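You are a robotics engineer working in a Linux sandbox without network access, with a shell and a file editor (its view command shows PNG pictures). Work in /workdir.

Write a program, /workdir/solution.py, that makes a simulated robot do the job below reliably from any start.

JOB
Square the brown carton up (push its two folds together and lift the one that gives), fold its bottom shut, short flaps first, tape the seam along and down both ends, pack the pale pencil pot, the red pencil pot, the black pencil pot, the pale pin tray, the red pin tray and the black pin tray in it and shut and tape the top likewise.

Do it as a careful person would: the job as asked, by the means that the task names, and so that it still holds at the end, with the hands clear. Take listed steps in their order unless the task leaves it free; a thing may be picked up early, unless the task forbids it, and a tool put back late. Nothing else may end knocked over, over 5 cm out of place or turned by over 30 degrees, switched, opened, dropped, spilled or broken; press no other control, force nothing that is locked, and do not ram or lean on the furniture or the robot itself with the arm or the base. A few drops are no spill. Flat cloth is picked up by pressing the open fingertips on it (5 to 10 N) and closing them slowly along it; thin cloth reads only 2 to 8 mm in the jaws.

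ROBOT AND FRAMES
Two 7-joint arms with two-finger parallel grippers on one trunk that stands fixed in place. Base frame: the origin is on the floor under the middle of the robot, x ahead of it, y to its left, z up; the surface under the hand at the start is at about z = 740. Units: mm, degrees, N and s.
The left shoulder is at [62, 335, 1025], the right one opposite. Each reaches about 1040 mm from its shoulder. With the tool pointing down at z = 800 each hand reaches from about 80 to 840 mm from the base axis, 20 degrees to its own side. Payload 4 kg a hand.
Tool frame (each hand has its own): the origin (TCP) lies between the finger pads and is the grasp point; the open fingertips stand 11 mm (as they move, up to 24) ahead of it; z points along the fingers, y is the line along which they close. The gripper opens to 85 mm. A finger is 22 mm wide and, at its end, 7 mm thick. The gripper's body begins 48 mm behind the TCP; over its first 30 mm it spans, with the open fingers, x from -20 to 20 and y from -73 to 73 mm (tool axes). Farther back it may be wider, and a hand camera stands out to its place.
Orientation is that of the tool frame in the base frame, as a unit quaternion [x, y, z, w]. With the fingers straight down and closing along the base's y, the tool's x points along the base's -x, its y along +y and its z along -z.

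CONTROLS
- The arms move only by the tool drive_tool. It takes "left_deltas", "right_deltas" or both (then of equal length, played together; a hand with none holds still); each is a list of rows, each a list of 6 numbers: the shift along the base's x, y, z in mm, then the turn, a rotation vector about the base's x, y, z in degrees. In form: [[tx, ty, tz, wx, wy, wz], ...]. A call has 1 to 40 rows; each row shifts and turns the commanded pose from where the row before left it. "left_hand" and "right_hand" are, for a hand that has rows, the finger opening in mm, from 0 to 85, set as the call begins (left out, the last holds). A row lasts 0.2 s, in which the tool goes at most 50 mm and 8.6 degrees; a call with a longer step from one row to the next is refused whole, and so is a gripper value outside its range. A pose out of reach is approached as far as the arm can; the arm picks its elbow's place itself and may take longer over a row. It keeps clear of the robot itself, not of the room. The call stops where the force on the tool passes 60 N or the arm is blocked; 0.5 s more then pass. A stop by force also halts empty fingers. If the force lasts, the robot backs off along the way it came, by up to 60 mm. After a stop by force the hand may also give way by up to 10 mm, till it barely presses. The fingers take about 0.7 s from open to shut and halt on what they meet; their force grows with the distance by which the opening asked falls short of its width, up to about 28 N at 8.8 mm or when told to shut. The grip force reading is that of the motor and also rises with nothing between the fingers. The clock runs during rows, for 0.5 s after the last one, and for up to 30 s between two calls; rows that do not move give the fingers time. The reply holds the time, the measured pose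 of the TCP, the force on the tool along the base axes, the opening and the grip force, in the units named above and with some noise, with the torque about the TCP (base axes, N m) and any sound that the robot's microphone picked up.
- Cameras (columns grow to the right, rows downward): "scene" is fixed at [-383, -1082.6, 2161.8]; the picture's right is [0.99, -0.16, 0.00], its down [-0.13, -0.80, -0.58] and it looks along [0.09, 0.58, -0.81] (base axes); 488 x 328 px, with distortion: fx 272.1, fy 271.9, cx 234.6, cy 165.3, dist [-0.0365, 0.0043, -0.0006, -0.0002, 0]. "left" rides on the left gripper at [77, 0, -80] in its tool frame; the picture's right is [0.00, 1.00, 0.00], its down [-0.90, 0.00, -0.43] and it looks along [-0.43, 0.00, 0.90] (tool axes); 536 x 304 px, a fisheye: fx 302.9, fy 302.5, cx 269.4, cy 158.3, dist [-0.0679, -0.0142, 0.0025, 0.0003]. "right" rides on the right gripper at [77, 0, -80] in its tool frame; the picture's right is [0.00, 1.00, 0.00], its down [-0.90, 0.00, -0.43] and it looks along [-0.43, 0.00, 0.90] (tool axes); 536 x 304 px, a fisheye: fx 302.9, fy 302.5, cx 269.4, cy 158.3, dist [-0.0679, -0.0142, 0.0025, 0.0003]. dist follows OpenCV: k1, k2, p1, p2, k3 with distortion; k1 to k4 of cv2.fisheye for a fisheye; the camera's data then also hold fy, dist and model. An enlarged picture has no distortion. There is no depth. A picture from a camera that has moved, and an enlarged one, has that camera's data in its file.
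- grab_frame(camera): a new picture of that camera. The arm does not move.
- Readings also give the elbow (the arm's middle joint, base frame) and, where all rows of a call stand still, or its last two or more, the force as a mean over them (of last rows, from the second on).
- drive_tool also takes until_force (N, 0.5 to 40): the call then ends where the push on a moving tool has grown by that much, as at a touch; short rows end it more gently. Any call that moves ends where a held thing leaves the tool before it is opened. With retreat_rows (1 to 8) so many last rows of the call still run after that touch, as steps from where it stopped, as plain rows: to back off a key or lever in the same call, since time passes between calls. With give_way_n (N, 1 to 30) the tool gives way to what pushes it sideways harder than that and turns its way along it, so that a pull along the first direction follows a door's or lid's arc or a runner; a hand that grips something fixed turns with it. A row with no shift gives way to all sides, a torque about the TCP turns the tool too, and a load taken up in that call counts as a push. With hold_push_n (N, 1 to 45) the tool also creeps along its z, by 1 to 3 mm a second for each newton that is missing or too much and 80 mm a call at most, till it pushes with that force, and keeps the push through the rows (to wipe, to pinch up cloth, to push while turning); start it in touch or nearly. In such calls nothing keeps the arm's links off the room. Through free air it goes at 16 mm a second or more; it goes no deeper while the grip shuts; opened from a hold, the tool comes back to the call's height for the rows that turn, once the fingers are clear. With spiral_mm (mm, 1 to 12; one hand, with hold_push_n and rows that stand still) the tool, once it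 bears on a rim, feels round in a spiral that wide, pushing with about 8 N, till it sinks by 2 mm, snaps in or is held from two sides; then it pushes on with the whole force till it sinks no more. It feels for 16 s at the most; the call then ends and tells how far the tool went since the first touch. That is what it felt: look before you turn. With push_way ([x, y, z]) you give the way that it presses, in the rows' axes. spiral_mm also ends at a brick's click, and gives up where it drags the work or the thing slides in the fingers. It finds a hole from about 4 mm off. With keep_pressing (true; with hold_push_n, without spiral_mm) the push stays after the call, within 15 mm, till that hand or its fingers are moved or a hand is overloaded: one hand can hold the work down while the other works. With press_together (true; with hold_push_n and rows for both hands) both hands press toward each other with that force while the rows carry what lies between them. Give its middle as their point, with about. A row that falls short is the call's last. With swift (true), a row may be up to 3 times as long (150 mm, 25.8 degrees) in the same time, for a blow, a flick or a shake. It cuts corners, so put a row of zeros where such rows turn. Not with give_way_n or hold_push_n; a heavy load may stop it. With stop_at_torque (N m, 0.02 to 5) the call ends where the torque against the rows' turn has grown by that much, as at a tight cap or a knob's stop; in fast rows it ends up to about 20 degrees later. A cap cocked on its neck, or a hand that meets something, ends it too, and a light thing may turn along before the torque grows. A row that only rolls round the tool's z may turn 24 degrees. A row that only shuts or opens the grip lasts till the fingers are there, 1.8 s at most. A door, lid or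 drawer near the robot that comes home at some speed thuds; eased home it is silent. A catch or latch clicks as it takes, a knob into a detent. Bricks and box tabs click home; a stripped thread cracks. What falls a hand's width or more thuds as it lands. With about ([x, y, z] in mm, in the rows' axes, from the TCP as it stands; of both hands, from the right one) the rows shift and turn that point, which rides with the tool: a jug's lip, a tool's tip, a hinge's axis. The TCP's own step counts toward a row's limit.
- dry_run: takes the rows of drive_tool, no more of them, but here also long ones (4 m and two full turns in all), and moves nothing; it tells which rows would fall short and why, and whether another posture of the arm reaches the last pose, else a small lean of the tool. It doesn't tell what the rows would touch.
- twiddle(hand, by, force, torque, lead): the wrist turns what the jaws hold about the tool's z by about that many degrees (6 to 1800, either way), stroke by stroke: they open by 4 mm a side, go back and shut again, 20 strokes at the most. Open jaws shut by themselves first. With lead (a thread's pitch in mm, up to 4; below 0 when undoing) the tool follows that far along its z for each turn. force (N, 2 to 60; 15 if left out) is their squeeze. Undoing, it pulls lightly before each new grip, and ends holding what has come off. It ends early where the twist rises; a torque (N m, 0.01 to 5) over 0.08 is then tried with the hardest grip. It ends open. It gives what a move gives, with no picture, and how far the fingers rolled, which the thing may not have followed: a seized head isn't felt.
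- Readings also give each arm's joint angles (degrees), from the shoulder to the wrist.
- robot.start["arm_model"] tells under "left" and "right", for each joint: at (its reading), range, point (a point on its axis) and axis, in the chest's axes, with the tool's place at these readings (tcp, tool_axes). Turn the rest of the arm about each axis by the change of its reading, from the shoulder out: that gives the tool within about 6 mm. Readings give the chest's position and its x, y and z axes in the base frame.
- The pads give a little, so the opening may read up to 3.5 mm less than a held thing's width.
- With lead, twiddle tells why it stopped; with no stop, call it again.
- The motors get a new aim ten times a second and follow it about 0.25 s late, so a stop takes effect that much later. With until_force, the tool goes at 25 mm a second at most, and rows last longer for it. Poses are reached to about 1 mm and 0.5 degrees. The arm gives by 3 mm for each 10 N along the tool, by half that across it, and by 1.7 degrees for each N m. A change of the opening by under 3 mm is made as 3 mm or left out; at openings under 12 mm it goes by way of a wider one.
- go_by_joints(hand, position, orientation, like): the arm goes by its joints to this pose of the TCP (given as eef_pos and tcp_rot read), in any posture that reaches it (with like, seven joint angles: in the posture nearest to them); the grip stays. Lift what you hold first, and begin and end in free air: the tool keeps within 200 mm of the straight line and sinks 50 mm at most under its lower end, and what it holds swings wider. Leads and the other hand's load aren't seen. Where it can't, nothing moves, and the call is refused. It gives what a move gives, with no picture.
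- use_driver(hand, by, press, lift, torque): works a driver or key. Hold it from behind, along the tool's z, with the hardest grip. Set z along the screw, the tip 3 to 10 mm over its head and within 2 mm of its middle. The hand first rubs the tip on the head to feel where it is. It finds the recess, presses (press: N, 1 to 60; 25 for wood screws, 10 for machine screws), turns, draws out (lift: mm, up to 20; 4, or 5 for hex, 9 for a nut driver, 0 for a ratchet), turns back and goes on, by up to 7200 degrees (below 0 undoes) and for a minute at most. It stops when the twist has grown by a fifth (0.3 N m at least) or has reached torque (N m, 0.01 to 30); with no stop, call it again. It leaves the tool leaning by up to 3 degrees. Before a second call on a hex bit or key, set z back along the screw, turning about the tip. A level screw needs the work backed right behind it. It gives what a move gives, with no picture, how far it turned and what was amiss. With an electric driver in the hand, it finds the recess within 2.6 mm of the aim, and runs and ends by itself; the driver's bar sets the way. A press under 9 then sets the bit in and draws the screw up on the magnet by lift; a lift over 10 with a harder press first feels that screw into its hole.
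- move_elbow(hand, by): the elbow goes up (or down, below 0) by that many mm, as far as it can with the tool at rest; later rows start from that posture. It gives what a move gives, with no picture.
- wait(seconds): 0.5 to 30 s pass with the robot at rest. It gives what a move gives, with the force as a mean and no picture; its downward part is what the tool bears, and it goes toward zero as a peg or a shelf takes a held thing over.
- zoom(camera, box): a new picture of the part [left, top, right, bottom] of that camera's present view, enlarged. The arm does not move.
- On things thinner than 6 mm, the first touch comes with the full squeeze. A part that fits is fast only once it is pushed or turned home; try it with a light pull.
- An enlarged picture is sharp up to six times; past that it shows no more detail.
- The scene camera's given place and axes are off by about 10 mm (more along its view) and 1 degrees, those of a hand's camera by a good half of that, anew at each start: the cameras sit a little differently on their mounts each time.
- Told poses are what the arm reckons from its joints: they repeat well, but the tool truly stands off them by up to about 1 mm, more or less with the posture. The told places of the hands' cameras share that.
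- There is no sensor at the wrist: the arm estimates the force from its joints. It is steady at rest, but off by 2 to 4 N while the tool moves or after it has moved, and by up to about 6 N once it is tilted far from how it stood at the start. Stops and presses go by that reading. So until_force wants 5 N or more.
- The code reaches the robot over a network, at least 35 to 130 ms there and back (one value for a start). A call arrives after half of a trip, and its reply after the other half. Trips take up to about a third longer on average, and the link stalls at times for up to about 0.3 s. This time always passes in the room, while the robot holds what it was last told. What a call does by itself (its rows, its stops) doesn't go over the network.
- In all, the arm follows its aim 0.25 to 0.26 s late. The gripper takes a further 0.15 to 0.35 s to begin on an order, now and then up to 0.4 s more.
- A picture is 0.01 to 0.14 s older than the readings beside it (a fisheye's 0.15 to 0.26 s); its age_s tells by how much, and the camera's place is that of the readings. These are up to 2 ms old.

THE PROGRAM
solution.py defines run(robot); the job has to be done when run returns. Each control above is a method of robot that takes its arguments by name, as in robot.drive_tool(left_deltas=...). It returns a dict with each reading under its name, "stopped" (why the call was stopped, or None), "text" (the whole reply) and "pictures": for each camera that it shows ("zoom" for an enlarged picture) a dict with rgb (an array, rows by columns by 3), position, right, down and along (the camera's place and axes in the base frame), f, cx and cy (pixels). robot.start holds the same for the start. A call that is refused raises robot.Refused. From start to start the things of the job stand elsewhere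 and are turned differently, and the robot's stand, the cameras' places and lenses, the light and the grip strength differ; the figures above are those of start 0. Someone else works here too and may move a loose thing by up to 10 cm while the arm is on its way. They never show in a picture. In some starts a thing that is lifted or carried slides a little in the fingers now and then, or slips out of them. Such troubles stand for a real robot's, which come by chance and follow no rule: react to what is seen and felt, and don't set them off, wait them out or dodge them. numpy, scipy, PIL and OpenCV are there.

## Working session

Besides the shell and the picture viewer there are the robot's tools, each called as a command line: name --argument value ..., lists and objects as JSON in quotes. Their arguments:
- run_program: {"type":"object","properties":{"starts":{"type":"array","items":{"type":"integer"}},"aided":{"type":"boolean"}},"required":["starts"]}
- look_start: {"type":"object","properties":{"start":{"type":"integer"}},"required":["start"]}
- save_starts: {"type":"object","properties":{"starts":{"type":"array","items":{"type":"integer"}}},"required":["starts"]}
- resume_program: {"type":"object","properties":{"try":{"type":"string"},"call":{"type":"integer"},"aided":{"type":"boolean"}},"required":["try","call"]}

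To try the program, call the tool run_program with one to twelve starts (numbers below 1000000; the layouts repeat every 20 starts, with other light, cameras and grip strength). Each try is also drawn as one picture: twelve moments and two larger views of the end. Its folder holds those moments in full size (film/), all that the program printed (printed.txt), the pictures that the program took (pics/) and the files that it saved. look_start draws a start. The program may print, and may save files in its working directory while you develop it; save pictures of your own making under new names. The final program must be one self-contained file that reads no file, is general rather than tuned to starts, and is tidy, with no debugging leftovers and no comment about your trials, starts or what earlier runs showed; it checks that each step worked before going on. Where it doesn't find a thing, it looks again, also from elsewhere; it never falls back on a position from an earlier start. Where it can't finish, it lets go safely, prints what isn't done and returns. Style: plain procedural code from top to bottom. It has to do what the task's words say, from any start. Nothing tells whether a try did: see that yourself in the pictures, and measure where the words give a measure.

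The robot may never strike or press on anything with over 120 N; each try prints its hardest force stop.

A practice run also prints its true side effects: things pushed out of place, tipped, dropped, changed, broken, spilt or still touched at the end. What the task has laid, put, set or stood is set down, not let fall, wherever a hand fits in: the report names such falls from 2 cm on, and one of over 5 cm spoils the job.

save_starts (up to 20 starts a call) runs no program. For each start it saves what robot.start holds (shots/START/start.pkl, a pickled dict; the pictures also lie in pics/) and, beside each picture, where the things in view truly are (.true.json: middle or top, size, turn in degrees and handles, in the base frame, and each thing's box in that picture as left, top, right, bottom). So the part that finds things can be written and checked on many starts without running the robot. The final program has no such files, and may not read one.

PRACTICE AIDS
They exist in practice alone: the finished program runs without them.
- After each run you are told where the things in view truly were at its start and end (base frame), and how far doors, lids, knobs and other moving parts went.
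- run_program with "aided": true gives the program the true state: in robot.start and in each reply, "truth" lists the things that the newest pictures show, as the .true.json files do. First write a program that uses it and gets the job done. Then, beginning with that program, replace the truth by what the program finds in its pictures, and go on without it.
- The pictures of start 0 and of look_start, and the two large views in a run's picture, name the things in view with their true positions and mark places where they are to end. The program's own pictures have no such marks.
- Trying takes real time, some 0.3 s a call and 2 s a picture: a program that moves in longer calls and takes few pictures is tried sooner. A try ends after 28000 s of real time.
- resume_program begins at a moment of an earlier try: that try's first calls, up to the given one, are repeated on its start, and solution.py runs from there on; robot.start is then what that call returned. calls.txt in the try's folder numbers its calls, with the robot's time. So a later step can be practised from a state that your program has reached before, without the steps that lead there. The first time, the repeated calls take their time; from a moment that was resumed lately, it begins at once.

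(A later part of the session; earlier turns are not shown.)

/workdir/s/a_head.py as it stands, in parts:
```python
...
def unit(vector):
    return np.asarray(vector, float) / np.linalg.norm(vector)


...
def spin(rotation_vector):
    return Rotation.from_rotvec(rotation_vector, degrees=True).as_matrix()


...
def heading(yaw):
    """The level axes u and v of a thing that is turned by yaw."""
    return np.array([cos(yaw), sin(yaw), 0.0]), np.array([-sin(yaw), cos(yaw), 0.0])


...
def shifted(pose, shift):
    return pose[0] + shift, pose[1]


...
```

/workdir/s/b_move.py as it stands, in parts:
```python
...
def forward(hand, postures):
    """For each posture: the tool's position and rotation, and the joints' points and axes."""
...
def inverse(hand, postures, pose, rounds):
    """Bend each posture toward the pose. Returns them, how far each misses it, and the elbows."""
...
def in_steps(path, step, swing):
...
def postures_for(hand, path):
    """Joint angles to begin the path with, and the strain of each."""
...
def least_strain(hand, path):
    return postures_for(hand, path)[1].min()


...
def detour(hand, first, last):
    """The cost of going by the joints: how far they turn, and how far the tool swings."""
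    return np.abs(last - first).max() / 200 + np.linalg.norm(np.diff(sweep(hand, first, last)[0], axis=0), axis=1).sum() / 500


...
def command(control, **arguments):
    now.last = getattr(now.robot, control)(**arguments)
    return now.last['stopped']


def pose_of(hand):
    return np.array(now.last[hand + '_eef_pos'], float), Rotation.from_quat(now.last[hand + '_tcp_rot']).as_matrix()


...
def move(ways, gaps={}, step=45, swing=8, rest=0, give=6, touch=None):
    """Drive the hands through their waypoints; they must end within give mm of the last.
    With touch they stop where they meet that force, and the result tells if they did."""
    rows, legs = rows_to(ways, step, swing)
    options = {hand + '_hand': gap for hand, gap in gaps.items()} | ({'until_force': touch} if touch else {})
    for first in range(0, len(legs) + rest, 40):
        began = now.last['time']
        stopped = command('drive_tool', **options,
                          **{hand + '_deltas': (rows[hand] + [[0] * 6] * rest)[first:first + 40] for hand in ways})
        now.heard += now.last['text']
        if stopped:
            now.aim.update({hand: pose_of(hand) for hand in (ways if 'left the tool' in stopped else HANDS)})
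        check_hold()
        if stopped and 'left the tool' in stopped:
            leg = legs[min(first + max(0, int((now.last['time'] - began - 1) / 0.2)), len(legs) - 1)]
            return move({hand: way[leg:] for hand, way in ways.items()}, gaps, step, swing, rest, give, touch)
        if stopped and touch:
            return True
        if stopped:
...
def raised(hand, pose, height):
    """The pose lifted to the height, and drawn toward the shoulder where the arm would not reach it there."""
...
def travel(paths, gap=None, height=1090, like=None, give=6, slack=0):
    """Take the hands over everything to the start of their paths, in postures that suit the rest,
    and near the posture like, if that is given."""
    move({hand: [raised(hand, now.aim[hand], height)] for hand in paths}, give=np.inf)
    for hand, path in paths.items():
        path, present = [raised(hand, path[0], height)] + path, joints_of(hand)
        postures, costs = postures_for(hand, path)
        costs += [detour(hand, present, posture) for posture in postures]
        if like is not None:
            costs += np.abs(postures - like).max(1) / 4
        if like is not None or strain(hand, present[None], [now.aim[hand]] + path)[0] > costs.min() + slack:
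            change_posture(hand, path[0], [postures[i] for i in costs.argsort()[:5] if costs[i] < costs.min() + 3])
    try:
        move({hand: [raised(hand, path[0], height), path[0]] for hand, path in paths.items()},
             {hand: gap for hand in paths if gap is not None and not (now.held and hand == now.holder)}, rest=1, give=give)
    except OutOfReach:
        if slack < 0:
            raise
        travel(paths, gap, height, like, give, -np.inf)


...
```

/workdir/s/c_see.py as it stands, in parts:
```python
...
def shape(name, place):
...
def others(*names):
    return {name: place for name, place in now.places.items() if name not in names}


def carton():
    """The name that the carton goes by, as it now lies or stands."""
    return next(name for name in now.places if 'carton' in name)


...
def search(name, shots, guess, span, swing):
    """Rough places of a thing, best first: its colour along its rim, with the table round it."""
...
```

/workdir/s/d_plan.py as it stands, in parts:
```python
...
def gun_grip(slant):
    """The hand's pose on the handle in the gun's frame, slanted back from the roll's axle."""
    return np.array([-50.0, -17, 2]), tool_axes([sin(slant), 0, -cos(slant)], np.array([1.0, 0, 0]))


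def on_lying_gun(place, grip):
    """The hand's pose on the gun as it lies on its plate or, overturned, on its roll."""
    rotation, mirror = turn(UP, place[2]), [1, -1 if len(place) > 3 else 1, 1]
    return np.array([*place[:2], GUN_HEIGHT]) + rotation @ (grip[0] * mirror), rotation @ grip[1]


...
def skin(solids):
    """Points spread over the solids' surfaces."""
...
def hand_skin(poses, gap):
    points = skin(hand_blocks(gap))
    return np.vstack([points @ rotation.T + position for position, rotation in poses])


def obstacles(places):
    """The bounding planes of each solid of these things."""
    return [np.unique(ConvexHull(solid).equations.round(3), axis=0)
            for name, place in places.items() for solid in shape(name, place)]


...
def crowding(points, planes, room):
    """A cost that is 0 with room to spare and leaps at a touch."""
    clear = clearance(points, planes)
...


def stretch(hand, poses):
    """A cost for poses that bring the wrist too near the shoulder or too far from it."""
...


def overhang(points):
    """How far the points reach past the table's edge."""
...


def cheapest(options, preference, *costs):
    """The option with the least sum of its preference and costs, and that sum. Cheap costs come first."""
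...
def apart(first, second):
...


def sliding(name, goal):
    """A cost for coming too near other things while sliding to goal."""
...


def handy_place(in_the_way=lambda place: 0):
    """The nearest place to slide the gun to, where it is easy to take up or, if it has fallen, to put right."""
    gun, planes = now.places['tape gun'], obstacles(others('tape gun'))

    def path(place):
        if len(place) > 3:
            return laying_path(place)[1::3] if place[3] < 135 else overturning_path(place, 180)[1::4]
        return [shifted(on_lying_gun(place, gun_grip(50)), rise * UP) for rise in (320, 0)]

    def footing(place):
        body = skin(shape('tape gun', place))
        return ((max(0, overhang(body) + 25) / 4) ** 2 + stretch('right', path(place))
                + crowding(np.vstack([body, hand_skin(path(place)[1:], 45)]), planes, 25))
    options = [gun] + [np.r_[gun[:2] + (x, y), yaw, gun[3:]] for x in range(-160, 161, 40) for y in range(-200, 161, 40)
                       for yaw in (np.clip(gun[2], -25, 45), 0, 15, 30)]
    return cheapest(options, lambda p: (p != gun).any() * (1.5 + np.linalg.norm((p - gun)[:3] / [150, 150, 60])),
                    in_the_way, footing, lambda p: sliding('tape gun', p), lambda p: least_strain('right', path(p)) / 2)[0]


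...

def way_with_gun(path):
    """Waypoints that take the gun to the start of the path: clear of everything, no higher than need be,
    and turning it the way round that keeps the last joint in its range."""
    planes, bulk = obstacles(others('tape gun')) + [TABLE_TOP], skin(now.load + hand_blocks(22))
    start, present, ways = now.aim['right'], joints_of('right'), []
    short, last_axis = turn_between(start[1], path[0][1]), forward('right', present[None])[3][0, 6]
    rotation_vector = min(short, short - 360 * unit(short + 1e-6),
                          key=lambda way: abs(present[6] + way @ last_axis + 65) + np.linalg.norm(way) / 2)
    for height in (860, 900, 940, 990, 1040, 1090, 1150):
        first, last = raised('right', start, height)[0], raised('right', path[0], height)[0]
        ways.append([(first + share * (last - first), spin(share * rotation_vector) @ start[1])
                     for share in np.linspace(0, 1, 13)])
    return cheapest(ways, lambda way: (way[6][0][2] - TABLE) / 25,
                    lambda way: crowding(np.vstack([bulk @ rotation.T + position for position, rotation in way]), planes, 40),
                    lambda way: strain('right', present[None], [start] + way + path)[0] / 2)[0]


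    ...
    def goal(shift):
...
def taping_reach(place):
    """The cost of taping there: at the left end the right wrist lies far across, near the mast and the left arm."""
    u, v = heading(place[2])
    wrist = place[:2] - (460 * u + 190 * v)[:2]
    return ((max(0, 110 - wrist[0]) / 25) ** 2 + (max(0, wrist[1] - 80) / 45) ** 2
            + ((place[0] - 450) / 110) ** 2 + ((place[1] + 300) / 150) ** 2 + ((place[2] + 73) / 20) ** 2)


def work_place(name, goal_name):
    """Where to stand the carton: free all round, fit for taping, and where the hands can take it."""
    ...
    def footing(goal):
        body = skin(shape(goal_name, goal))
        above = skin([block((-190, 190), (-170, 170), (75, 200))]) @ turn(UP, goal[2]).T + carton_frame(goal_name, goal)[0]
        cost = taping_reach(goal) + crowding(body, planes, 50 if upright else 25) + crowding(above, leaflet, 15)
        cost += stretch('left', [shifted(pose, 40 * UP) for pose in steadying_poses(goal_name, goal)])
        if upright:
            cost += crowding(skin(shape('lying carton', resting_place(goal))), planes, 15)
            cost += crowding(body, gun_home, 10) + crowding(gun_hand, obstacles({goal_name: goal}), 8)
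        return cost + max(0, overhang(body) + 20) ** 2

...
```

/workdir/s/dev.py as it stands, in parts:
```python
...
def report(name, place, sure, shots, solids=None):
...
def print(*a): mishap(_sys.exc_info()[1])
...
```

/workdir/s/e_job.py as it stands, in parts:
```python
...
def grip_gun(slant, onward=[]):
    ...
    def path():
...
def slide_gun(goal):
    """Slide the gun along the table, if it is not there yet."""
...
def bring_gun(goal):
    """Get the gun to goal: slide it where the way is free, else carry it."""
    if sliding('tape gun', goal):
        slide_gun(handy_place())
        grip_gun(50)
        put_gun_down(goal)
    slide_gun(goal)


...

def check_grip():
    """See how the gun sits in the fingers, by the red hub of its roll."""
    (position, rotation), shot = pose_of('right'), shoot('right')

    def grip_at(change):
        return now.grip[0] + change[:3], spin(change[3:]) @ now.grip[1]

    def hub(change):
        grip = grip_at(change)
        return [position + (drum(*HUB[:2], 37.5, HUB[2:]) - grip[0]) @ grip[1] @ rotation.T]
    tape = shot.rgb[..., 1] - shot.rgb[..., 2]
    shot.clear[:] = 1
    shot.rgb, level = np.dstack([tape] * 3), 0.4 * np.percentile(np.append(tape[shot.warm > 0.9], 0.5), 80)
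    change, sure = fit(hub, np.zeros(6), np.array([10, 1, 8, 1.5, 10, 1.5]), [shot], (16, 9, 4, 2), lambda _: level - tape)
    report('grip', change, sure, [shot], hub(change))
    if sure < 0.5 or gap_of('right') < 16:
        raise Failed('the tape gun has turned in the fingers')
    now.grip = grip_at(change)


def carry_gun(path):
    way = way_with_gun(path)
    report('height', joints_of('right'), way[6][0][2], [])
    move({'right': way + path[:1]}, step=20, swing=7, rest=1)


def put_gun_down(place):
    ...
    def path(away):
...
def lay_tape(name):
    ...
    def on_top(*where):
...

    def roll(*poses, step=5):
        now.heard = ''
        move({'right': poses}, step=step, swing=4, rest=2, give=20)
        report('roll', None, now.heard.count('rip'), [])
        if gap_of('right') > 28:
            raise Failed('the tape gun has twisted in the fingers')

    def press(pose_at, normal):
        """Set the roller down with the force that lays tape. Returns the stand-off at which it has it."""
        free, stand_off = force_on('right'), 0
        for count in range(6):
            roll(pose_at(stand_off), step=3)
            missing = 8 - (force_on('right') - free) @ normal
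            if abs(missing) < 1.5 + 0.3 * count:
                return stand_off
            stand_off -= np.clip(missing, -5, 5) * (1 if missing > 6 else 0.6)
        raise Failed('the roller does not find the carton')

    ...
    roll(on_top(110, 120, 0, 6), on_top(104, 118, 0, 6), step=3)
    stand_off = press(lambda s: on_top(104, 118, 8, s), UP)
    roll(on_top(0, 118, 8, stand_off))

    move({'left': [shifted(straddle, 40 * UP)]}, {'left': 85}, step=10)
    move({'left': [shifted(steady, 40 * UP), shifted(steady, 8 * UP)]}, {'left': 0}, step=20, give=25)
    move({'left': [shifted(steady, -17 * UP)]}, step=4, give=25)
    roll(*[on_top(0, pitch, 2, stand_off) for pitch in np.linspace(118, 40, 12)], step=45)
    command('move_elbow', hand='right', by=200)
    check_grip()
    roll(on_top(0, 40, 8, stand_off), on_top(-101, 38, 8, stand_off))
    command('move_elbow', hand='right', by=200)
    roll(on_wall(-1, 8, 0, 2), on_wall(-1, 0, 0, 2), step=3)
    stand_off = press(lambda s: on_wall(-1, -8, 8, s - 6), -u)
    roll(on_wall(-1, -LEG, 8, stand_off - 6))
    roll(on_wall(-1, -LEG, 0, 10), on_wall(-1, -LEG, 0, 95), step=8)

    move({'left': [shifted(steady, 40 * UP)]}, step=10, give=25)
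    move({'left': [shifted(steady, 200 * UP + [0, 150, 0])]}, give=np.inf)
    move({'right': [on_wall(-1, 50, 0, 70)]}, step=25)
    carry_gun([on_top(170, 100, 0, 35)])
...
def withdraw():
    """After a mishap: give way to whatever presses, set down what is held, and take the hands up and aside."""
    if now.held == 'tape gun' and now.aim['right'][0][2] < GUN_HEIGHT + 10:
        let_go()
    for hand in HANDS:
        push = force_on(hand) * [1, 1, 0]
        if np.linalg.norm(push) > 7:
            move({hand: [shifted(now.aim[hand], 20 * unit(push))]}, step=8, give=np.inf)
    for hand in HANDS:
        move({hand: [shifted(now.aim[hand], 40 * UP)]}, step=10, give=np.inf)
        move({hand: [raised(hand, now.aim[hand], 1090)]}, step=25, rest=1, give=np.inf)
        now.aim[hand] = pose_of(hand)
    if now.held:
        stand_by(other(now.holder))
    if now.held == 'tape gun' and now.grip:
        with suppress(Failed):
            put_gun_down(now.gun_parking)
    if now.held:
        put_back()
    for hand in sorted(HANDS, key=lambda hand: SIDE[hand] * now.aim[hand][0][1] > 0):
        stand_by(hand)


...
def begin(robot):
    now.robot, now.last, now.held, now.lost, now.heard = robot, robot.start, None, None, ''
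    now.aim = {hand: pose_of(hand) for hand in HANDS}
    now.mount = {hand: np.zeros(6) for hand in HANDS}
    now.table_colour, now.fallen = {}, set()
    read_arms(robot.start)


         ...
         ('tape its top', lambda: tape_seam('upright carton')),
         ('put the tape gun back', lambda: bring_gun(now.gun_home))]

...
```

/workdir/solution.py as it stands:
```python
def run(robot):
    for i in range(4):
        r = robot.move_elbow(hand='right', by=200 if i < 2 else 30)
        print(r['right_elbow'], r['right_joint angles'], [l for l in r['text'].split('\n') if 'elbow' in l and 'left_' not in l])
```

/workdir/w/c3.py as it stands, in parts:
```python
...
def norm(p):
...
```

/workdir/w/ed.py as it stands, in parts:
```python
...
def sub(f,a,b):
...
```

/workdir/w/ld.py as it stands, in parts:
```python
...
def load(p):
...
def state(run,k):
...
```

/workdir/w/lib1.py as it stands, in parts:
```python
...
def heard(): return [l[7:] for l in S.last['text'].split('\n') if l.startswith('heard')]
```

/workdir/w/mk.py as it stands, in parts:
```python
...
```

```bash
cd /workdir; cp -r s s_bak9; cat w/ed.py; cd w; cat > e90.py <<'E'
from ed import *
sub('d', '''    return ((max(0, 110 - wrist[0]) / 25) ** 2 + (max(0, wrist[1] - 80) / 45) ** 2
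''', '''    room_at_mast = 11 + 0.55 * wrist[0] - 0.4 * wrist[1] - 1.6 * place[2]
    return ((max(0, 140 - room_at_mast) / 9) ** 2 + (max(0, wrist[1] - 80) / 45) ** 2
''')
sub('d', '''            cost += crowding(body, gun_home, 10) + crowding(gun_hand, obstacles({goal_name: goal}), 8)
''', '''            leeway = np.r_[18 * unit(goal[:2] - now.gun_home[:2]), 0]
            cost += crowding(body + leeway, gun_home, 16) + crowding(gun_hand - leeway, obstacles({goal_name: goal}), 12)
''')
sub('d', '''def way_with_gun(path):''', '''def home_place():
    """Where the gun lay at first or, if the carton stands close to that, a little aside."""
    planes = obstacles(others('tape gun'))

    def footing(place):
        body = skin(shape('tape gun', place))
        return (crowding(np.vstack([body, hand_skin([on_lying_gun(place, gun_grip(0))], 45)]), planes, 18)
                + sliding('tape gun', place) / 4)
    options = [now.gun_home + length * heading(yaw)[0] for length in (0, 9, 18, 27) for yaw in range(0, 360, 30)]
    return cheapest(options, lambda place: apart(place, now.gun_home) / 9, footing)[0]


def way_with_gun(path):''')
sub('d', '''    for height in (860, 900, 940, 990, 1040, 1090, 1150):
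        first, last = raised('right', start, height)[0], raised('right', path[0], height)[0]
        ways.append([(first + share * (last - first), spin(share * rotation_vector) @ start[1])
                     for share in np.linspace(0, 1, 13)])
    return cheapest(ways, lambda way: (way[6][0][2] - TABLE) / 25,
''', '''    for height, bulge in product((860, 900, 940, 990, 1040, 1090, 1150), (0, 80, 160)):
        first, last = raised('right', start, height)[0], raised('right', path[0], height)[0]
        ways.append([(first + share * (last - first) + [bulge * sin(180 * share), 0, 0],
                      spin(share * rotation_vector) @ start[1]) for share in np.linspace(0, 1, 13)])
    return cheapest(ways, lambda way: (way[6][0][2] - TABLE) / 25 + way[6][0][0] / 40 + stretch('right', way[1:-1]),
''')
sub('e', "lambda: bring_gun(now.gun_home))", "lambda: bring_gun(home_place()))")
sub('e', '''        slide_gun(handy_place())
        grip_gun(50)
        put_gun_down(goal)
''', '''        slide_gun(handy_place())
        grip_gun(15 if stretch('right', [shifted(on_lying_gun(goal, gun_grip(50)), 80 * UP)]) else 50)
        put_gun_down(goal)
''')
sub('e', '''    move({'right': way + path[:1]}, step=20, swing=7, rest=1)
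''', '''    move({'right': way + path[:1]}, step=20, swing=7, rest=1, give=15)
    now.aim['right'] = pose_of('right')
''')
sub('e', '''    check_grip()
    pose = on_lying_gun(place, now.grip)
''', '''    with suppress(Failed):
        check_grip()
    pose = on_lying_gun(place, now.grip)
''')
sub('b', "costs += np.abs(postures - like).max(1) / 4", "costs += np.abs((postures - like) * [1, 1, 1, 0, 1, 2, 2]).max(1) / 4")
E
python3 e90.py; cat > t14.py <<'E'
from ld import *
import importlib
old={}
exec(compile(''.join(open(f'/workdir/s_bak9/{f}.py').read() for f in ('a_head','b_move','c_see','d_plan','e_job')),'o','exec'),old)
old['read_arms'](pickle.load(open('/workdir/shots/3/start.pkl','rb')))
def room(p):
    u,v=heading(p[2]); w=p[:2]-(460*u+190*v)[:2]; return round(11+0.55*w[0]-0.4*w[1]-1.6*p[2])
for d in sorted(glob.glob('/workdir/runs/081_start*')+glob.glob('/workdir/runs/078_start*')):
    run=d.split('/')[-1]
    try: state(run,6)
    except Exception as e: continue
    for k in ('places','table_edges','gun_home','gun_parking'): setattr(old['now'],k,getattr(now,k))
    t=time.time(); a=work_place(carton(),'upright carton'); t=time.time()-t
    b=old['work_place'](carton(),'upright carton')
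    now.places={'upright carton':a,'tape gun':now.gun_parking,'leaflet':now.places['leaflet']}
    h=home_place()
    print(run,'old',b[:3],room(b),'new',a[:3],room(a),'home',now.gun_home.round(),'shift',(h-now.gun_home).round(),'sl %.0f'%sliding('tape gun',h),'%.1fs'%t,flush=True)
E
python3 t14.py
```

```text
import re
def F(f): return '/workdir/s/'+{'a':'a_head','b':'b_move','c':'c_see','d':'d_plan','e':'e_job','v':'dev'}[f]+'.py'
def sub(f,a,b):
    s=open(F(f)).read(); assert s.count(a)==1,(f,a,s.count(a)); open(F(f),'w').write(s.replace(a,b))
def subfn(f,name,new):
    s=open(F(f)).read(); i=s.index('\ndef %s('%name)+1; m=re.search(r'\n\n\n(?=\S)',s[i:]); j=i+m.start() if m else len(s.rstrip('\n'))
    new=new.strip('\n')
    open(F(f),'w').write(s[:i]+new+s[j:] if new else s[:i]+s[j+3:])
078_start22 old [ 400. -380.  -90.] 238 new [ 400. -380.  -90.] 238 home [ 498. -692.    9.] shift [0. 0. 0.] sl 0 49.5s
078_start23 old [ 440. -320.  -80.] 194 new [ 440. -320.  -80.] 194 home [ 392. -572.   11.] shift [0. 0. 0.] sl 0 41.7s
078_start25 old [ 420. -240.  -70.] 118 new [ 440. -260.  -70.] 137 home [ 391. -470.   10.] shift [ 0. -9.  0.] sl 0 41.3s
078_start26 old [ 480. -280.  -70.] 167 new [ 480. -280.  -70.] 167 home [ 576. -554.   18.] shift [0. 0. 0.] sl 0 35.3s
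078_start27 old [ 460. -280.  -70.] 156 new [ 440. -300.  -70.] 153 home [ 551. -546.    9.] shift [0. 0. 0.] sl 0 37.3s
078_start28 old [ 460. -340.  -80.] 213 new [ 460. -340.  -80.] 213 home [ 484. -660.   12.] shift [0. 0. 0.] sl 0 27.6s
078_start31 old [ 440. -320.  -80.] 194 new [ 440. -320.  -80.] 194 home [ 393. -670.   10.] shift [0. 0. 0.] sl 0 19.8s
078_start33 old [ 480. -180.  -60.] 105 new [ 500. -200.  -70.] 146 home [ 449. -389.   -8.] shift [  0. -18.   0.] sl 0 14.8s
Still running in the background as job /tmp/bash_jobs.1000/e3fc40b158cf (pid 14594).
```

```bash
top -bn1 | head -15; nproc; cat /tmp/bash_jobs.1000/e3fc40b158cf/stdout | tail -15
```

```text
top - 03:51:54 up 12:31,  0 users,  load average: 2.00, 1.40, 0.86
Tasks: 83 total, 2 running, 81 sleep, 0 d-sleep, 0 stopped, 0 zombie
%Cpu(s): 48.8 us,  2.3 sy,  0.0 ni, 46.5 id,  2.3 wa,  0.0 hi,  0.0 si,  0.0 st 
MiB Mem :   3984.7 total,   3246.4 free,    439.9 used,    541.1 buff/cache     
MiB Swap:      0.0 total,      0.0 free,      0.0 used.   3544.8 avail Mem 

  PID USER      PR  NI    VIRT    RES    SHR S  %CPU  %MEM     TIME+ COMMAND
14601 agent     20   0  502444 104592  51860 R  98.0   2.6  13:24.01 python3.13
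    1 root      10 -10   64544  12880   9164 S   0.0   0.3   2:13.46 process_a+
    2 root      20   0       0      0      0 S   0.0   0.0   0:00.02 kthreadd
    3 root      20   0       0      0      0 S   0.0   0.0   0:00.00 pool_work+
    4 root       0 -20       0      0      0 I   0.0   0.0   0:00.00 kworker/R+
    5 root       0 -20       0      0      0 I   0.0   0.0   0:00.00 kworker/R+
    6 root       0 -20       0      0      0 I   0.0   0.0   0:00.00 kworker/R+
    7 root       0 -20       0      0      0 I   0.0   0.0   0:00.00 kworker/R+
2
def sub(f,a,b):
    s=open(F(f)).read(); assert s.count(a)==1,(f,a,s.count(a)); open(F(f),'w').write(s.replace(a,b))
def subfn(f,name,new):
    s=open(F(f)).read(); i=s.index('\ndef %s('%name)+1; m=re.search(r'\n\n\n(?=\S)',s[i:]); j=i+m.start() if m else len(s.rstrip('\n'))
    new=new.strip('\n')
    open(F(f),'w').write(s[:i]+new+s[j:] if new else s[:i]+s[j+3:])
078_start22 old [ 400. -380.  -90.] 238 new [ 400. -380.  -90.] 238 home [ 498. -692.    9.] shift [0. 0. 0.] sl 0 49.5s
078_start23 old [ 440. -320.  -80.] 194 new [ 440. -320.  -80.] 194 home [ 392. -572.   11.] shift [0. 0. 0.] sl 0 41.7s
078_start25 old [ 420. -240.  -70.] 118 new [ 440. -260.  -70.] 137 home [ 391. -470.   10.] shift [ 0. -9.  0.] sl 0 41.3s
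078_start26 old [ 480. -280.  -70.] 167 new [ 480. -280.  -70.] 167 home [ 576. -554.   18.] shift [0. 0. 0.] sl 0 35.3s
078_start27 old [ 460. -280.  -70.] 156 new [ 440. -300.  -70.] 153 home [ 551. -546.    9.] shift [0. 0. 0.] sl 0 37.3s
078_start28 old [ 460. -340.  -80.] 213 new [ 460. -340.  -80.] 213 home [ 484. -660.   12.] shift [0. 0. 0.] sl 0 27.6s
078_start31 old [ 440. -320.  -80.] 194 new [ 440. -320.  -80.] 194 home [ 393. -670.   10.] shift [0. 0. 0.] sl 0 19.8s
078_start33 old [ 480. -180.  -60.] 105 new [ 500. -200.  -70.] 146 home [ 449. -389.   -8.] shift [  0. -18.   0.] sl 0 14.8s
078_start34 old [ 360. -360.  -90.] 208 new [ 400. -320.  -70.] 139 home [ 483. -582.   22.] shift [0. 0. 0.] sl 0 43.2s
```

```bash
cd /workdir/w; cat > t15.py <<'E'
from ld import *
state('081_start53',15)
J=np.array([106,24,29,103,-124,-72,-55.])
p,R,_,_=forward('right',J[None]); now.aim={'right':(p[0],R[0])}; now.last={'right_joint angles':J}
now.grip=gun_grip(50); pos,rot=on_lying_gun(now.places['tape gun'],now.grip)
now.load=[(s-pos)@rot for s in shape('tape gun',now.places['tape gun'])]
path=[shifted(on_lying_gun(now.gun_parking,now.grip),r*UP) for r in (80,0)]
t=time.time(); way=way_with_gun(path); print(time.time()-t, now.gun_parking)
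for q,r in way: print(q.round(), round(np.linalg.norm(q-WRIST*r[:,2]-SHOULDER['right'])))
# posture choice
for place in [(583,-645,30),(440,-645,22),(484,-660,12),(393,-670,10),(618,-640,20),(520,-600,0),(560,-700,30),(480,-560,20),(400,-560,0),(540,-560,-20)]:
    pose=on_lying_gun(np.array(place,float),gun_grip(50)); path=[shifted(pose,30*UP-80*pose[1][:,2]),shifted(pose,40*UP),pose]
    path=[raised('right',path[0],1090)]+path
    P,c=postures_for('right',path); present=np.array([-42,18,11,86,-39,89,61.])
    c=c+[detour('right',present,q) for q in P]
    for w in (np.ones(7),np.array([1,1,1,0,1,2,2])):
        i=(c+np.abs((P-GUN_POSTURE)*w).max(1)/4).argmin(); q=P[i:i+1]
        for po in in_steps(path,30,8): q,_,e=inverse('right',q,po,5)
        print(place,P[i].round(),q[0].round(),e[0].round())
E
python3 t15.py
```

```text
0.36504173278808594 [ 489.49 -548.78   15.  ]
[ 364.   23. 1095.] 471
[ 413.  -27. 1091.] 416
[ 458.  -77. 1086.] 369
[ 498. -127. 1082.] 332
[ 530. -177. 1077.] 307
[ 553. -227. 1072.] 294
[ 565. -277. 1068.] 292
[ 566. -328. 1063.] 299
[ 557. -378. 1058.] 311
[ 538. -428. 1054.] 329
[ 512. -478. 1049.] 351
[ 480. -528. 1045.] 377
[ 446. -578. 1040.] 406
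(583, -645, 30) [  85.  -60.   95.   66. -162.  -72. -118.] [  87.  -85.  110.   85. -148.  -40. -108.] [  50. -749. 1069.]
(583, -645, 30) [  85.  -60.   95.   66. -162.  -72. -118.] [  87.  -85.  110.   85. -148.  -40. -108.] [  50. -749. 1069.]
(440, -645, 22) [  54.  -60.   81.   89. -162.  -69. -121.] [  64.  -84.  109.  106. -138.  -34. -115.] [-111. -712. 1073.]
(440, -645, 22) [  54.  -60.   81.   89. -162.  -69. -121.] [  64.  -84.  109.  106. -138.  -34. -115.] [-111. -712. 1073.]
(484, -660, 12) [  58.  -57.   83.   93. -158.  -56. -133.] [  69.  -79.  116.  111. -135.  -17. -129.] [ -73. -720. 1112.]
(484, -660, 12) [  58.  -57.   83.   93. -158.  -56. -133.] [  69.  -79.  116.  111. -135.  -17. -129.] [ -73. -720. 1112.]
(393, -670, 10) [  45.  -60.   78.   95. -159.  -63. -128.] [  54.  -82.  112.  115. -132.  -25. -125.] [-171. -676. 1091.]
(393, -670, 10) [  45.  -60.   78.   95. -159.  -63. -128.] [  54.  -82.  112.  115. -132.  -25. -125.] [-171. -676. 1091.]
(618, -640, 20) [  78.  -57.   91.   81. -159.  -57. -130.] [  89.  -81.  114.   93. -142.  -24. -124.] [  65. -745. 1093.]
(618, -640, 20) [  78.  -57.   91.   81. -159.  -57. -130.] [  89.  -81.  114.   93. -142.  -24. -124.] [  65. -745. 1093.]
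(520, -600, 0) [  50.  -42.   79.  113. -161.  -33. -150.] [  88.  -63.  139.  129. -148.   23. -136.] [  63. -703. 1220.]
(520, -600, 0) [  50.  -42.   79.  113. -161.  -33. -150.] [  88.  -63.  139.  129. -148.   23. -136.] [  63. -703. 1220.]
(560, -700, 30) [  83.  -65.   90.   57. -157.  -82. -115.] [  84.  -89.  104.   76. -143.  -52. -106.] [  32. -750. 1036.]
(560, -700, 30) [  86.  -63.   95.   54. -161.  -81. -113.] [  85.  -87.  108.   76. -148.  -50. -103.] [  36. -749. 1052.]
(480, -560, 20) [  56.  -56.   77.  102. -160.  -55. -133.] [  73.  -76.  120.  121. -132.  -11. -130.] [ -47. -722. 1135.]
(480, -560, 20) [  56.  -56.   77.  102. -160.  -55. -133.] [  73.  -76.  120.  121. -132.  -11. -130.] [ -47. -722. 1135.]
(400, -560, 0) [  24.  -55.   57.  125. -158.  -46. -152.] [  73.  -62.  147.  143. -132.   30. -134.] [ -33. -688. 1225.]
(400, -560, 0) [  24.  -50.   64.  122. -165.  -43. -142.] [  69.  -65.  142.  143. -141.   26. -124.] [ -60. -690. 1207.]
(540, -560, -20) [  0. -15.  32. 130. -13.  14.  25.] [109. -67. 139. 144.  -4. -64.  49.] [ 202. -688. 1196.]
(540, -560, -20) [-146.   22. -123.  128.   42.   17.  -26.] [-51.  57. -20. 142.   4. -63.  24.] [ 274. -609. 1256.]
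```

```bash
cd /workdir/w; cat > t16.py <<'E'
from ld import *
import re
for d in sorted(glob.glob('/workdir/runs/081_start*')+glob.glob('/workdir/runs/078_start*')):
    run=d.split('/')[-1]; L=open(d+'/trace.txt').read().splitlines(); out=[]
    for i,l in enumerate(L):
        if 'lay_tape:32' in l:
            k=max(j for j in range(i) if ' take:3' in L[j]); J=np.array(re.search(r'J\[([^]]*)\]',L[k]).group(1).split(),float)
            p,R,_,_=forward('right',J[None]); g=gun_grip(50); Rg=R[0]@g[1].T; pg=p[0]-Rg@g[0]
            out.append('%s y%.0f J6 %.0f -> %s'%(pg[:2].round(),np.degrees(np.arctan2(Rg[1,0],Rg[0,0])),J[5],re.search(r'J\[([^]]*)\]',l).group(1).split()[5]))
    print(run,' | '.join(out))
E
python3 t16.py; cat /tmp/bash_jobs.1000/e3fc40b158cf/stdout | tail -12
```

```text
078_start22 [ 504. -696.] y0 J6 0 -> -80
078_start23 [ 395. -602.] y17 J6 -25 -> -82 | [ 440. -658.] y1 J6 5 -> -72
078_start25 [ 387. -547.] y31 J6 -40 -> -80 | [ 392. -550.] y31 J6 -39 -> -71
078_start26 [ 574. -551.] y19 J6 -4 -> -69 | [ 577. -564.] y17 J6 -2 -> -74
078_start27 [ 551. -542.] y10 J6 17 -> -81 | [ 555. -553.] y8 J6 17 -> -73
078_start28 [ 408. -579.] y46 J6 -62 -> -82 | [ 484. -668.] y11 J6 -20 -> -77 | [ 486. -657.] y13 J6 -21 -> -73
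078_start31 [ 393. -670.] y10 J6 -28 -> -80 | [ 394. -668.] y10 J6 -27 -> -73
078_start33 [ 496. -551.] y16 J6 4 -> -83 | [ 484. -549.] y15 J6 4 -> -71
078_start34 [ 486. -585.] y21 J6 -21 -> -80 | [ 483. -579.] y22 J6 -22 -> -77
078_start36 [ 439. -609.] y12 J6 -11 -> -82 | [ 563. -624.] y46 J6 -64 -> -75
078_start37 [ 478. -571.] y18 J6 -10 -> -81 | [ 475. -560.] y19 J6 -10 -> -80
078_start38 [ 621. -683.] y-16 J6 30 -> -79
081_start40 [ 488. -705.] y24 J6 -47 -> -80 | [ 492. -709.] y23 J6 -46 -> -69
081_start41 [ 580. -646.] y31 J6 -48 -> -80 | [ 582. -653.] y29 J6 -46 -> -74
081_start42 [ 496. -696.] y0 J6 -1 -> -80 | [ 496. -699.] y-0 J6 2 -> -74
081_start44 [ 522. -582.] y15 J6 -4 -> -81 | [ 518. -571.] y16 J6 -4 -> -74
081_start45 [ 392. -553.] y30 J6 -40 -> -80 | [ 395. -558.] y29 J6 -39 -> -71
081_start49 [ 482. -565.] y16 J6 -2 -> -81 | [ 477. -563.] y15 J6 -1 -> -67
081_start50 [ 562. -545.] y16 J6 4 -> -81 | [ 555. -542.] y16 J6 5 -> -74
081_start52 [ 446. -657.] y11 J6 -20 -> -80 | [ 470. -675.] y-22 J6 44 -> 80
081_start53 [ 486. -548.] y16 J6 2 -> -81 | [ 497. -547.] y15 J6 4 -> -72
081_start55 [ 462. -681.] y-0 J6 3 -> -80 | [ 472. -669.] y0 J6 5 -> -72
081_start58 [ 619. -671.] y-15 J6 30 -> -81 | [ 614. -685.] y-18 J6 31 -> 79
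081_start59 [ 476. -714.] y0 J6 -8 -> -80 | [ 482. -724.] y-1 J6 -4 -> -74
    s=open(F(f)).read(); i=s.index('\ndef %s('%name)+1; m=re.search(r'\n\n\n(?=\S)',s[i:]); j=i+m.start() if m else len(s.rstrip('\n'))
    new=new.strip('\n')
    open(F(f),'w').write(s[:i]+new+s[j:] if new else s[:i]+s[j+3:])
078_start22 old [ 400. -380.  -90.] 238 new [ 400. -380.  -90.] 238 home [ 498. -692.    9.] shift [0. 0. 0.] sl 0 49.5s
078_start23 old [ 440. -320.  -80.] 194 new [ 440. -320.  -80.] 194 home [ 392. -572.   11.] shift [0. 0. 0.] sl 0 41.7s
078_start25 old [ 420. -240.  -70.] 118 new [ 440. -260.  -70.] 137 home [ 391. -470.   10.] shift [ 0. -9.  0.] sl 0 41.3s
078_start26 old [ 480. -280.  -70.] 167 new [ 480. -280.  -70.] 167 home [ 576. -554.   18.] shift [0. 0. 0.] sl 0 35.3s
078_start27 old [ 460. -280.  -70.] 156 new [ 440. -300.  -70.] 153 home [ 551. -546.    9.] shift [0. 0. 0.] sl 0 37.3s
078_start28 old [ 460. -340.  -80.] 213 new [ 460. -340.  -80.] 213 home [ 484. -660.   12.] shift [0. 0. 0.] sl 0 27.6s
078_start31 old [ 440. -320.  -80.] 194 new [ 440. -320.  -80.] 194 home [ 393. -670.   10.] shift [0. 0. 0.] sl 0 19.8s
078_start33 old [ 480. -180.  -60.] 105 new [ 500. -200.  -70.] 146 home [ 449. -389.   -8.] shift [  0. -18.   0.] sl 0 14.8s
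078_start34 old [ 360. -360.  -90.] 208 new [ 400. -320.  -70.] 139 home [ 483. -582.   22.] shift [0. 0. 0.] sl 0 43.2s
```

```bash
cd /workdir/w; cat > e91.py <<'E'
from ed import *
sub('d', '''    def footing(place):
        body = skin(shape('tape gun', place))
        return ((max(0, overhang(body) + 25) / 4) ** 2 + stretch('right', path(place))
''', '''    def straight_wrist(place):
        """Where the handle points at the shoulder, the wrist may come to bend the wrong way for taping."""
        bearing = np.degrees(np.arctan2(*(place[:2] - SHOULDER['right'][:2])[::-1]))
        return (max(0, 36 + bearing - place[2]) / 5) ** 2 * (len(place) == 3)

    def footing(place):
        body = skin(shape('tape gun', place))
        return ((max(0, overhang(body) + 25) / 4) ** 2 + stretch('right', path(place))
''')
sub('d', "                    in_the_way, footing, lambda p: sliding('tape gun', p), lambda p: least_strain('right', path(p)) / 2)[0]",
 "                    straight_wrist, in_the_way, footing, lambda p: sliding('tape gun', p),\n                    lambda p: least_strain('right', path(p)) / 2)[0]")
sub('b', "costs += np.abs((postures - like) * [1, 1, 1, 0, 1, 2, 2]).max(1) / 4", "costs += np.abs(postures - like).max(1) / 4")
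sub('e', '''    command('move_elbow', hand='right', by=200)
    check_grip()
    roll(on_top(0, 40, 8, stand_off), on_top(-101, 38, 8, stand_off))
    command('move_elbow', hand='right', by=200)
''', '''    raise_elbow()
    check_grip()
    for along in (0, -50):
        roll(on_top(along, 40, 8, stand_off), on_top(along - 51, 39, 8, stand_off))
        raise_elbow()
''')
sub('e', '''    def press(pose_at, normal):''', '''    def raise_elbow():
        """At its highest the elbow keeps the forearm off the mast."""
        for _ in range(2):
            command('move_elbow', hand='right', by=200)

    def press(pose_at, normal):''')
sub('e', "        now.heard = ''\n        move({'right': poses}", "        move({'right': poses}")
sub('e', "report('roll', None, now.heard.count('rip'), [])", "report('roll', None, now.last['text'].count('rip,'), [])")
sub('b', "        now.heard += now.last['text']\n", "")
sub('e', "now.robot, now.last, now.held, now.lost, now.heard = robot, robot.start, None, None, ''", "now.robot, now.last, now.held, now.lost = robot, robot.start, None, None")
E
python3 e91.py; top -bn1 | sed -n 7,9p; cat /tmp/bash_jobs.1000/e3fc40b158cf/stdout | tail -6; grep -n "heard" ../s/*.py
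```

```text
  PID USER      PR  NI    VIRT    RES    SHR S  %CPU  %MEM     TIME+ COMMAND
14601 agent     20   0  502444 104592  51860 R 187.4   2.6  14:21.55 python3.13
    1 root      10 -10   64056  12452   9164 S   0.0   0.3   2:13.49 process_a+
078_start26 old [ 480. -280.  -70.] 167 new [ 480. -280.  -70.] 167 home [ 576. -554.   18.] shift [0. 0. 0.] sl 0 35.3s
078_start27 old [ 460. -280.  -70.] 156 new [ 440. -300.  -70.] 153 home [ 551. -546.    9.] shift [0. 0. 0.] sl 0 37.3s
078_start28 old [ 460. -340.  -80.] 213 new [ 460. -340.  -80.] 213 home [ 484. -660.   12.] shift [0. 0. 0.] sl 0 27.6s
078_start31 old [ 440. -320.  -80.] 194 new [ 440. -320.  -80.] 194 home [ 393. -670.   10.] shift [0. 0. 0.] sl 0 19.8s
078_start33 old [ 480. -180.  -60.] 105 new [ 500. -200.  -70.] 146 home [ 449. -389.   -8.] shift [  0. -18.   0.] sl 0 14.8s
078_start34 old [ 360. -360.  -90.] 208 new [ 400. -320.  -70.] 139 home [ 483. -582.   22.] shift [0. 0. 0.] sl 0 43.2s
../s/dev.py:55:    s = ' '.join(['%.0f' % now.last['time'], '>'.join('%s:%d' % (f.name, f.lineno) for f in tb[1:] if f.name not in ('attempt', '<lambda>')), str(trouble)[:110], *[l[:150] for l in now.last['text'].split('\n') if 'reach' in l or 'heard' in l]])
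../s/dev.py:75:    s += ''.join(' ' + l for l in now.last['text'].split('\n') if l.startswith('heard')) + (' STOP ' + stopped[:60] if stopped else '')
```

```bash
kill -- -$(cat /tmp/bash_jobs.1000/e3fc40b158cf/pid); cd /workdir/w; sed -i "s#^for d in .*#for d in sys.argv[1:]:#; s#    b=old\['work_place'\].*#    b=a#" t14.py; export OMP_NUM_THREADS=1 OPENBLAS_NUM_THREADS=1; (python3 t14.py 078_start36 078_start37 081_start49 081_start50 081_start58 & python3 t14.py 081_start53 081_start45 081_start44 081_start55 081_start52; wait)
```

```text
081_start53 old [ 500. -200.  -70.] 146 new [ 500. -200.  -70.] 146 home [ 449. -389.   -8.] shift [  0. -18.   0.] sl 0 16.3s
078_start36 old [ 460. -300.  -70.] 164 new [ 460. -300.  -70.] 164 home [ 441. -570.   10.] shift [0. 0. 0.] sl 0 40.7s
081_start45 old [ 440. -260.  -70.] 137 new [ 440. -260.  -70.] 137 home [ 392. -471.   10.] shift [-4. -8.  0.] sl 0 37.6s
081_start44 old [ 460. -320.  -80.] 205 new [ 460. -320.  -80.] 205 home [ 520. -500.   -1.] shift [ 0. -9.  0.] sl 0 32.7s
078_start37 old [ 360. -340.  -90.] 200 new [ 360. -340.  -90.] 200 home [ 478. -527.   18.] shift [0. 0. 0.] sl 0 48.3s
081_start49 old [ 440. -240.  -70.] 129 new [ 440. -240.  -70.] 129 home [ 483. -404.   14.] shift [ 14. -23.   0.] sl 0 12.2s
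081_start55 old [ 460. -340.  -80.] 213 new [ 460. -340.  -80.] 213 home [ 462. -630.   17.] shift [0. 0. 0.] sl 0 22.8s
081_start50 old [ 460. -300.  -70.] 164 new [ 460. -300.  -70.] 164 home [ 562. -506.    0.] shift [0. 0. 0.] sl 0 22.4s
081_start52 old [ 460. -340.  -80.] 213 new [ 460. -340.  -80.] 213 home [ 444. -620.   11.] shift [0. 0. 0.] sl 0 21.0s
081_start58 old [ 480. -340.  -80.] 224 new [ 480. -340.  -80.] 224 home [ 616. -677.  -17.] shift [0. 0. 0.] sl 0 19.9s
```

```bash
cd /workdir; python3 w/lint.py; MISHAPS=14 python3 w/mk.py 18
```

```text
undefined set()
unused ['run'] []
long [(232, 126), (1056, 126), (1248, 126), (1710, 126)] 1933
```

run_program --starts '[69,73,65,77,78,72,74,64,70,76,67,66]' --aided true

```text
start 69: the program ran to its end; ended at 1390 s after 552 calls; force stops 0; side effects: none; picture: runs/083_start69/film.png
truly, at the start (base frame, mm): brown carton middle [408.0, -76.0, 742.0], turned -70.0 degrees; pale pencil pot middle [529.0, 251.0, 775.0], turned -121.0 degrees; brown carton inside top [368.0, -91.0, 823.0], turned -70.0 degrees; red pencil pot middle [541.0, 158.0, 775.0], turned -42.0 degrees; black pencil pot middle [695.0, 231.0, 775.0], turned -80.0 degrees; pale pin tray middle [349.0, 112.0, 757.0], turned 173.0 degrees; red pin tray middle [361.0, 202.0, 757.0], turned -169.0 degrees; black pin tray middle [451.0, 362.0, 757.0], turned 76.0 degrees; brown carton left wall middle [398.0, -48.0, 748.0], turned to 2.0 degrees (shut 90.0, open 0.0); brown carton back wall middle [462.0, -227.0, 751.0], turned to 178.0 degrees (shut 90.0, open 0.0); brown carton left top flap middle [478.0, -19.0, 748.0], turned to 0.0 degrees (shut 90.0, open 0.0); brown carton front top flap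 middle [491.0, -46.0, 742.0], turned to 0.0 degrees (shut 90.0, open 0.0); brown carton back top flap middle [545.0, -197.0, 751.0], turned to 0.0 degrees (shut 90.0, open 0.0); brown carton left bottom flap middle [318.0, -77.0, 748.0], turned to 0.0 degrees (shut 90.0, open 0.0); brown carton front bottom flap middle [324.0, -106.0, 742.0], turned to 0.0 degrees (shut 90.0, open 0.0); brown carton back bottom flap middle [378.0, -257.0, 751.0], turned to 0.0 degrees (shut 90.0, open 0.0)
truly, at the end (base frame, mm): brown carton middle [518.0, -211.0, 790.0], turned -70.0 degrees; peen hammer middle [378.0, 762.0, 788.0], turned -90.0 degrees; paper label middle [596.0, 770.0, 816.0], turned -90.0 degrees
truly, parts that move: brown carton left wall turns from 90 (shut) to 0 (open) degrees: 2 at the start, 2 to 134.5 on the way, 89.8 at the end; brown carton back wall turns from 90 (shut) to 0 (open) degrees: 178 at the start, 45.5 to 178 on the way, 90.2 at the end; brown carton left top flap turns from 90 (shut) to 0 (open) degrees: 0 at the start, 0 to 94.8 on the way, 90 at the end; brown carton front top flap turns from 90 (shut) to 0 (open) degrees: 0 at the start, -39.3 to 90.3 on the way, 90.2 at the end; brown carton back top flap turns from 90 (shut) to 0 (open) degrees: 0 at the start, -37.5 to 90.5 on the way, 90 at the end; brown carton left bottom flap turns from 90 (shut) to 0 (open) degrees: 0 at the start, 0 to 93.7 on the way, 89.7 at the end; brown carton front bottom flap turns from 90 (shut) to 0 (open) degrees: 0 at the start, 0 to 90.5 on the way, 90 at the end; brown carton back bottom flap turns from 90 (shut) to 0 (open) degrees: 0 at the start, -3.5 to 90.3 on the way, 90 at the end
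315 tape_seam:1746>lay_tape:1706>carry_gun:1464>move:289>check_hold:262 the tape gun has slipped out of the fingers
972 pack:1829>shift_item:1790>move:289>check_hold:262 the red pin tray has slipped out of the fingers heard: thud
DONE 1390.4

start 73: the program ran to its end; ended at 1316 s after 506 calls; force stops 0; side effects: none; picture: runs/083_start73/film.png
truly, at the start (base frame, mm): brown carton middle [369.0, -77.0, 742.0], turned -78.0 degrees; pale pencil pot middle [414.0, 231.0, 775.0], turned 64.0 degrees; brown carton inside top [328.0, -86.0, 823.0], turned -78.0 degrees; red pencil pot middle [601.0, 334.0, 775.0], turned -49.0 degrees; black pencil pot middle [516.0, 229.0, 775.0], turned 90.0 degrees; pale pin tray middle [350.0, 115.0, 757.0], turned -107.0 degrees; red pin tray middle [477.0, 131.0, 757.0], turned -136.0 degrees; black pin tray middle [638.0, 198.0, 757.0], turned -10.0 degrees; brown carton front top flap middle [456.0, -59.0, 742.0], turned to 0.0 degrees (shut 90.0, open 0.0); brown carton left top flap middle [445.0, -30.0, 748.0], turned to 0.0 degrees (shut 90.0, open 0.0); brown carton back top flap middle [490.0, -215.0, 751.0], turned to 0.0 degrees (shut 90.0, open 0.0); leaflet middle [801.0, -105.0, 873.0], turned -92.0 degrees; brown carton left wall middle [362.0, -48.0, 748.0], turned to 2.0 degrees (shut 90.0, open 0.0); brown carton back wall middle [403.0, -234.0, 751.0], turned to 178.0 degrees (shut 90.0, open 0.0); brown carton left bottom flap middle [279.0, -66.0, 748.0], turned to 0.0 degrees (shut 90.0, open 0.0); brown carton front bottom flap middle [282.0, -96.0, 742.0], turned to 0.0 degrees (shut 90.0, open 0.0)
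truly, at the end (base frame, mm): brown carton middle [583.0, -172.0, 790.0], turned -71.0 degrees; peen hammer middle [328.0, 762.0, 788.0], turned -90.0 degrees; paper label middle [546.0, 770.0, 816.0], turned -90.0 degrees; label feeder middle [599.0, 770.0, 777.0], turned -90.0 degrees
truly, parts that move: brown carton front top flap turns from 90 (shut) to 0 (open) degrees: 0 at the start, -37.3 to 90.3 on the way, 90.3 at the end; brown carton left top flap turns from 90 (shut) to 0 (open) degrees: 0 at the start, 0 to 93.2 on the way, 90 at the end; brown carton back top flap turns from 90 (shut) to 0 (open) degrees: 0 at the start, -38.9 to 90.4 on the way, 90.1 at the end; brown carton left wall turns from 90 (shut) to 0 (open) degrees: 2 at the start, 2 to 134.2 on the way, 89.1 at the end; brown carton back wall turns from 90 (shut) to 0 (open) degrees: 178 at the start, 45.8 to 178 on the way, 90.9 at the end; brown carton left bottom flap turns from 90 (shut) to 0 (open) degrees: 0 at the start, 0 to 94.1 on the way, 89.7 at the end; brown carton front bottom flap turns from 90 (shut) to 0 (open) degrees: 0 at the start, 0 to 90.4 on the way, 90 at the end; brown carton back bottom flap turns from 90 (shut) to 0 (open) degrees: 0 at the start, -2.4 to 90.3 on the way, 90 at the end
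DONE 1315.8

start 65: the program ran to its end; ended at 1236 s after 486 calls; force stops 0; side effects: none; picture: runs/083_start65/film.png
truly, at the start (base frame, mm): brown carton middle [373.0, -55.0, 742.0], turned -90.0 degrees; pale pencil pot middle [498.0, 364.0, 775.0], turned 46.0 degrees; brown carton inside top [331.0, -55.0, 823.0], turned -90.0 degrees; red pencil pot middle [409.0, 317.0, 775.0], turned 32.0 degrees; black pencil pot middle [312.0, 293.0, 775.0], turned 23.0 degrees; pale pin tray middle [268.0, 160.0, 757.0], turned -118.0 degrees; red pin tray middle [415.0, 140.0, 757.0], turned -15.0 degrees; black pin tray middle [583.0, 216.0, 757.0], turned 24.0 degrees; brown carton left top flap middle [458.0, -25.0, 748.0], turned to 0.0 degrees (shut 90.0, open 0.0); brown carton front top flap middle [462.0, -55.0, 742.0], turned to 0.0 degrees (shut 90.0, open 0.0); brown carton left wall middle [373.0, -25.0, 748.0], turned to 2.0 degrees (shut 90.0, open 0.0); paper label middle [496.0, 770.0, 816.0], turned -90.0 degrees; brown carton back top flap middle [462.0, -215.0, 751.0], turned to 0.0 degrees (shut 90.0, open 0.0); label feeder middle [549.0, 770.0, 777.0], turned -90.0 degrees; brown carton back wall middle [373.0, -215.0, 751.0], turned to 178.0 degrees (shut 90.0, open 0.0); leaflet middle [707.0, -135.0, 873.0], turned -90.0 degrees
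truly, at the end (base frame, mm): brown carton middle [523.0, -230.0, 790.0], turned -70.0 degrees; paper label middle [496.0, 770.0, 816.0], turned -90.0 degrees; peen hammer middle [278.0, 762.0, 788.0], turned -90.0 degrees; label feeder middle [549.0, 770.0, 777.0], turned -90.0 degrees; red tape gun middle [392.0, -479.0, 769.0], turned 11.0 degrees
truly, parts that move: brown carton left top flap turns from 90 (shut) to 0 (open) degrees: 0 at the start, 0 to 93.9 on the way, 89.9 at the end; brown carton front top flap turns from 90 (shut) to 0 (open) degrees: 0 at the start, -36.8 to 90.3 on the way, 90.2 at the end; brown carton left wall turns from 90 (shut) to 0 (open) degrees: 2 at the start, 2 to 133.9 on the way, 89.1 at the end; brown carton back top flap turns from 90 (shut) to 0 (open) degrees: 0 at the start, -39.4 to 90.5 on the way, 90.1 at the end; brown carton back wall turns from 90 (shut) to 0 (open) degrees: 178 at the start, 46.1 to 178 on the way, 90.9 at the end; brown carton left bottom flap turns from 90 (shut) to 0 (open) degrees: 0 at the start, 0 to 93.8 on the way, 89.7 at the end; brown carton front bottom flap turns from 90 (shut) to 0 (open) degrees: 0 at the start, 0 to 90.5 on the way, 90 at the end; brown carton back bottom flap turns from 90 (shut) to 0 (open) degrees: 0 at the start, -3.6 to 90.3 on the way, 90 at the end
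DONE 1236.3

start 77: the program ran to its end; ended at 1607 s after 600 calls; force stops 0; side effects: none; picture: runs/083_start77/film.png
truly, at the start (base frame, mm): brown carton middle [339.0, -158.0, 742.0], turned -82.0 degrees; pale pencil pot middle [378.0, 190.0, 775.0], turned -90.0 degrees; brown carton inside top [297.0, -164.0, 823.0], turned -82.0 degrees; red pencil pot middle [525.0, 189.0, 775.0], turned -163.0 degrees; black pencil pot middle [695.0, 141.0, 775.0], turned -176.0 degrees; pale pin tray middle [314.0, 29.0, 757.0], turned -144.0 degrees; red pin tray middle [467.0, 38.0, 757.0], turned 124.0 degrees; black pin tray middle [590.0, 55.0, 757.0], turned 164.0 degrees; brown carton back top flap middle [450.0, -304.0, 751.0], turned to 0.0 degrees (shut 90.0, open 0.0); brown carton front top flap middle [427.0, -145.0, 742.0], turned to 0.0 degrees (shut 90.0, open 0.0); brown carton left top flap middle [419.0, -116.0, 748.0], turned to 0.0 degrees (shut 90.0, open 0.0); brown carton back wall middle [362.0, -316.0, 751.0], turned to 178.0 degrees (shut 90.0, open 0.0); brown carton left wall middle [335.0, -128.0, 748.0], turned to 2.0 degrees (shut 90.0, open 0.0); leaflet middle [777.0, -232.0, 873.0], turned -85.0 degrees; brown carton back bottom flap middle [274.0, -329.0, 751.0], turned to 0.0 degrees (shut 90.0, open 0.0); brown carton left bottom flap middle [251.0, -140.0, 748.0], turned to 0.0 degrees (shut 90.0, open 0.0)
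truly, at the end (base frame, mm): brown carton middle [441.0, -361.0, 790.0], turned -90.0 degrees; peen hammer middle [328.0, 662.0, 788.0], turned -90.0 degrees; paper label middle [546.0, 670.0, 816.0], turned -90.0 degrees; brown carton right top flap middle [359.0, -433.0, 834.0], turned to 90.0 degrees (shut 90.0, open 0.0); brown carton right wall middle [359.0, -474.0, 790.0], turned to 89.8 degrees (shut 90.0, open 0.0); red tape gun middle [474.0, -534.0, 769.0], turned 18.0 degrees; label feeder middle [599.0, 670.0, 777.0], turned -90.0 degrees; brown carton back top flap middle [318.0, -362.0, 838.0], turned to 90.1 degrees (shut 90.0, open 0.0); brown carton front top flap middle [400.0, -362.0, 838.0], turned to 90.3 degrees (shut 90.0, open 0.0)
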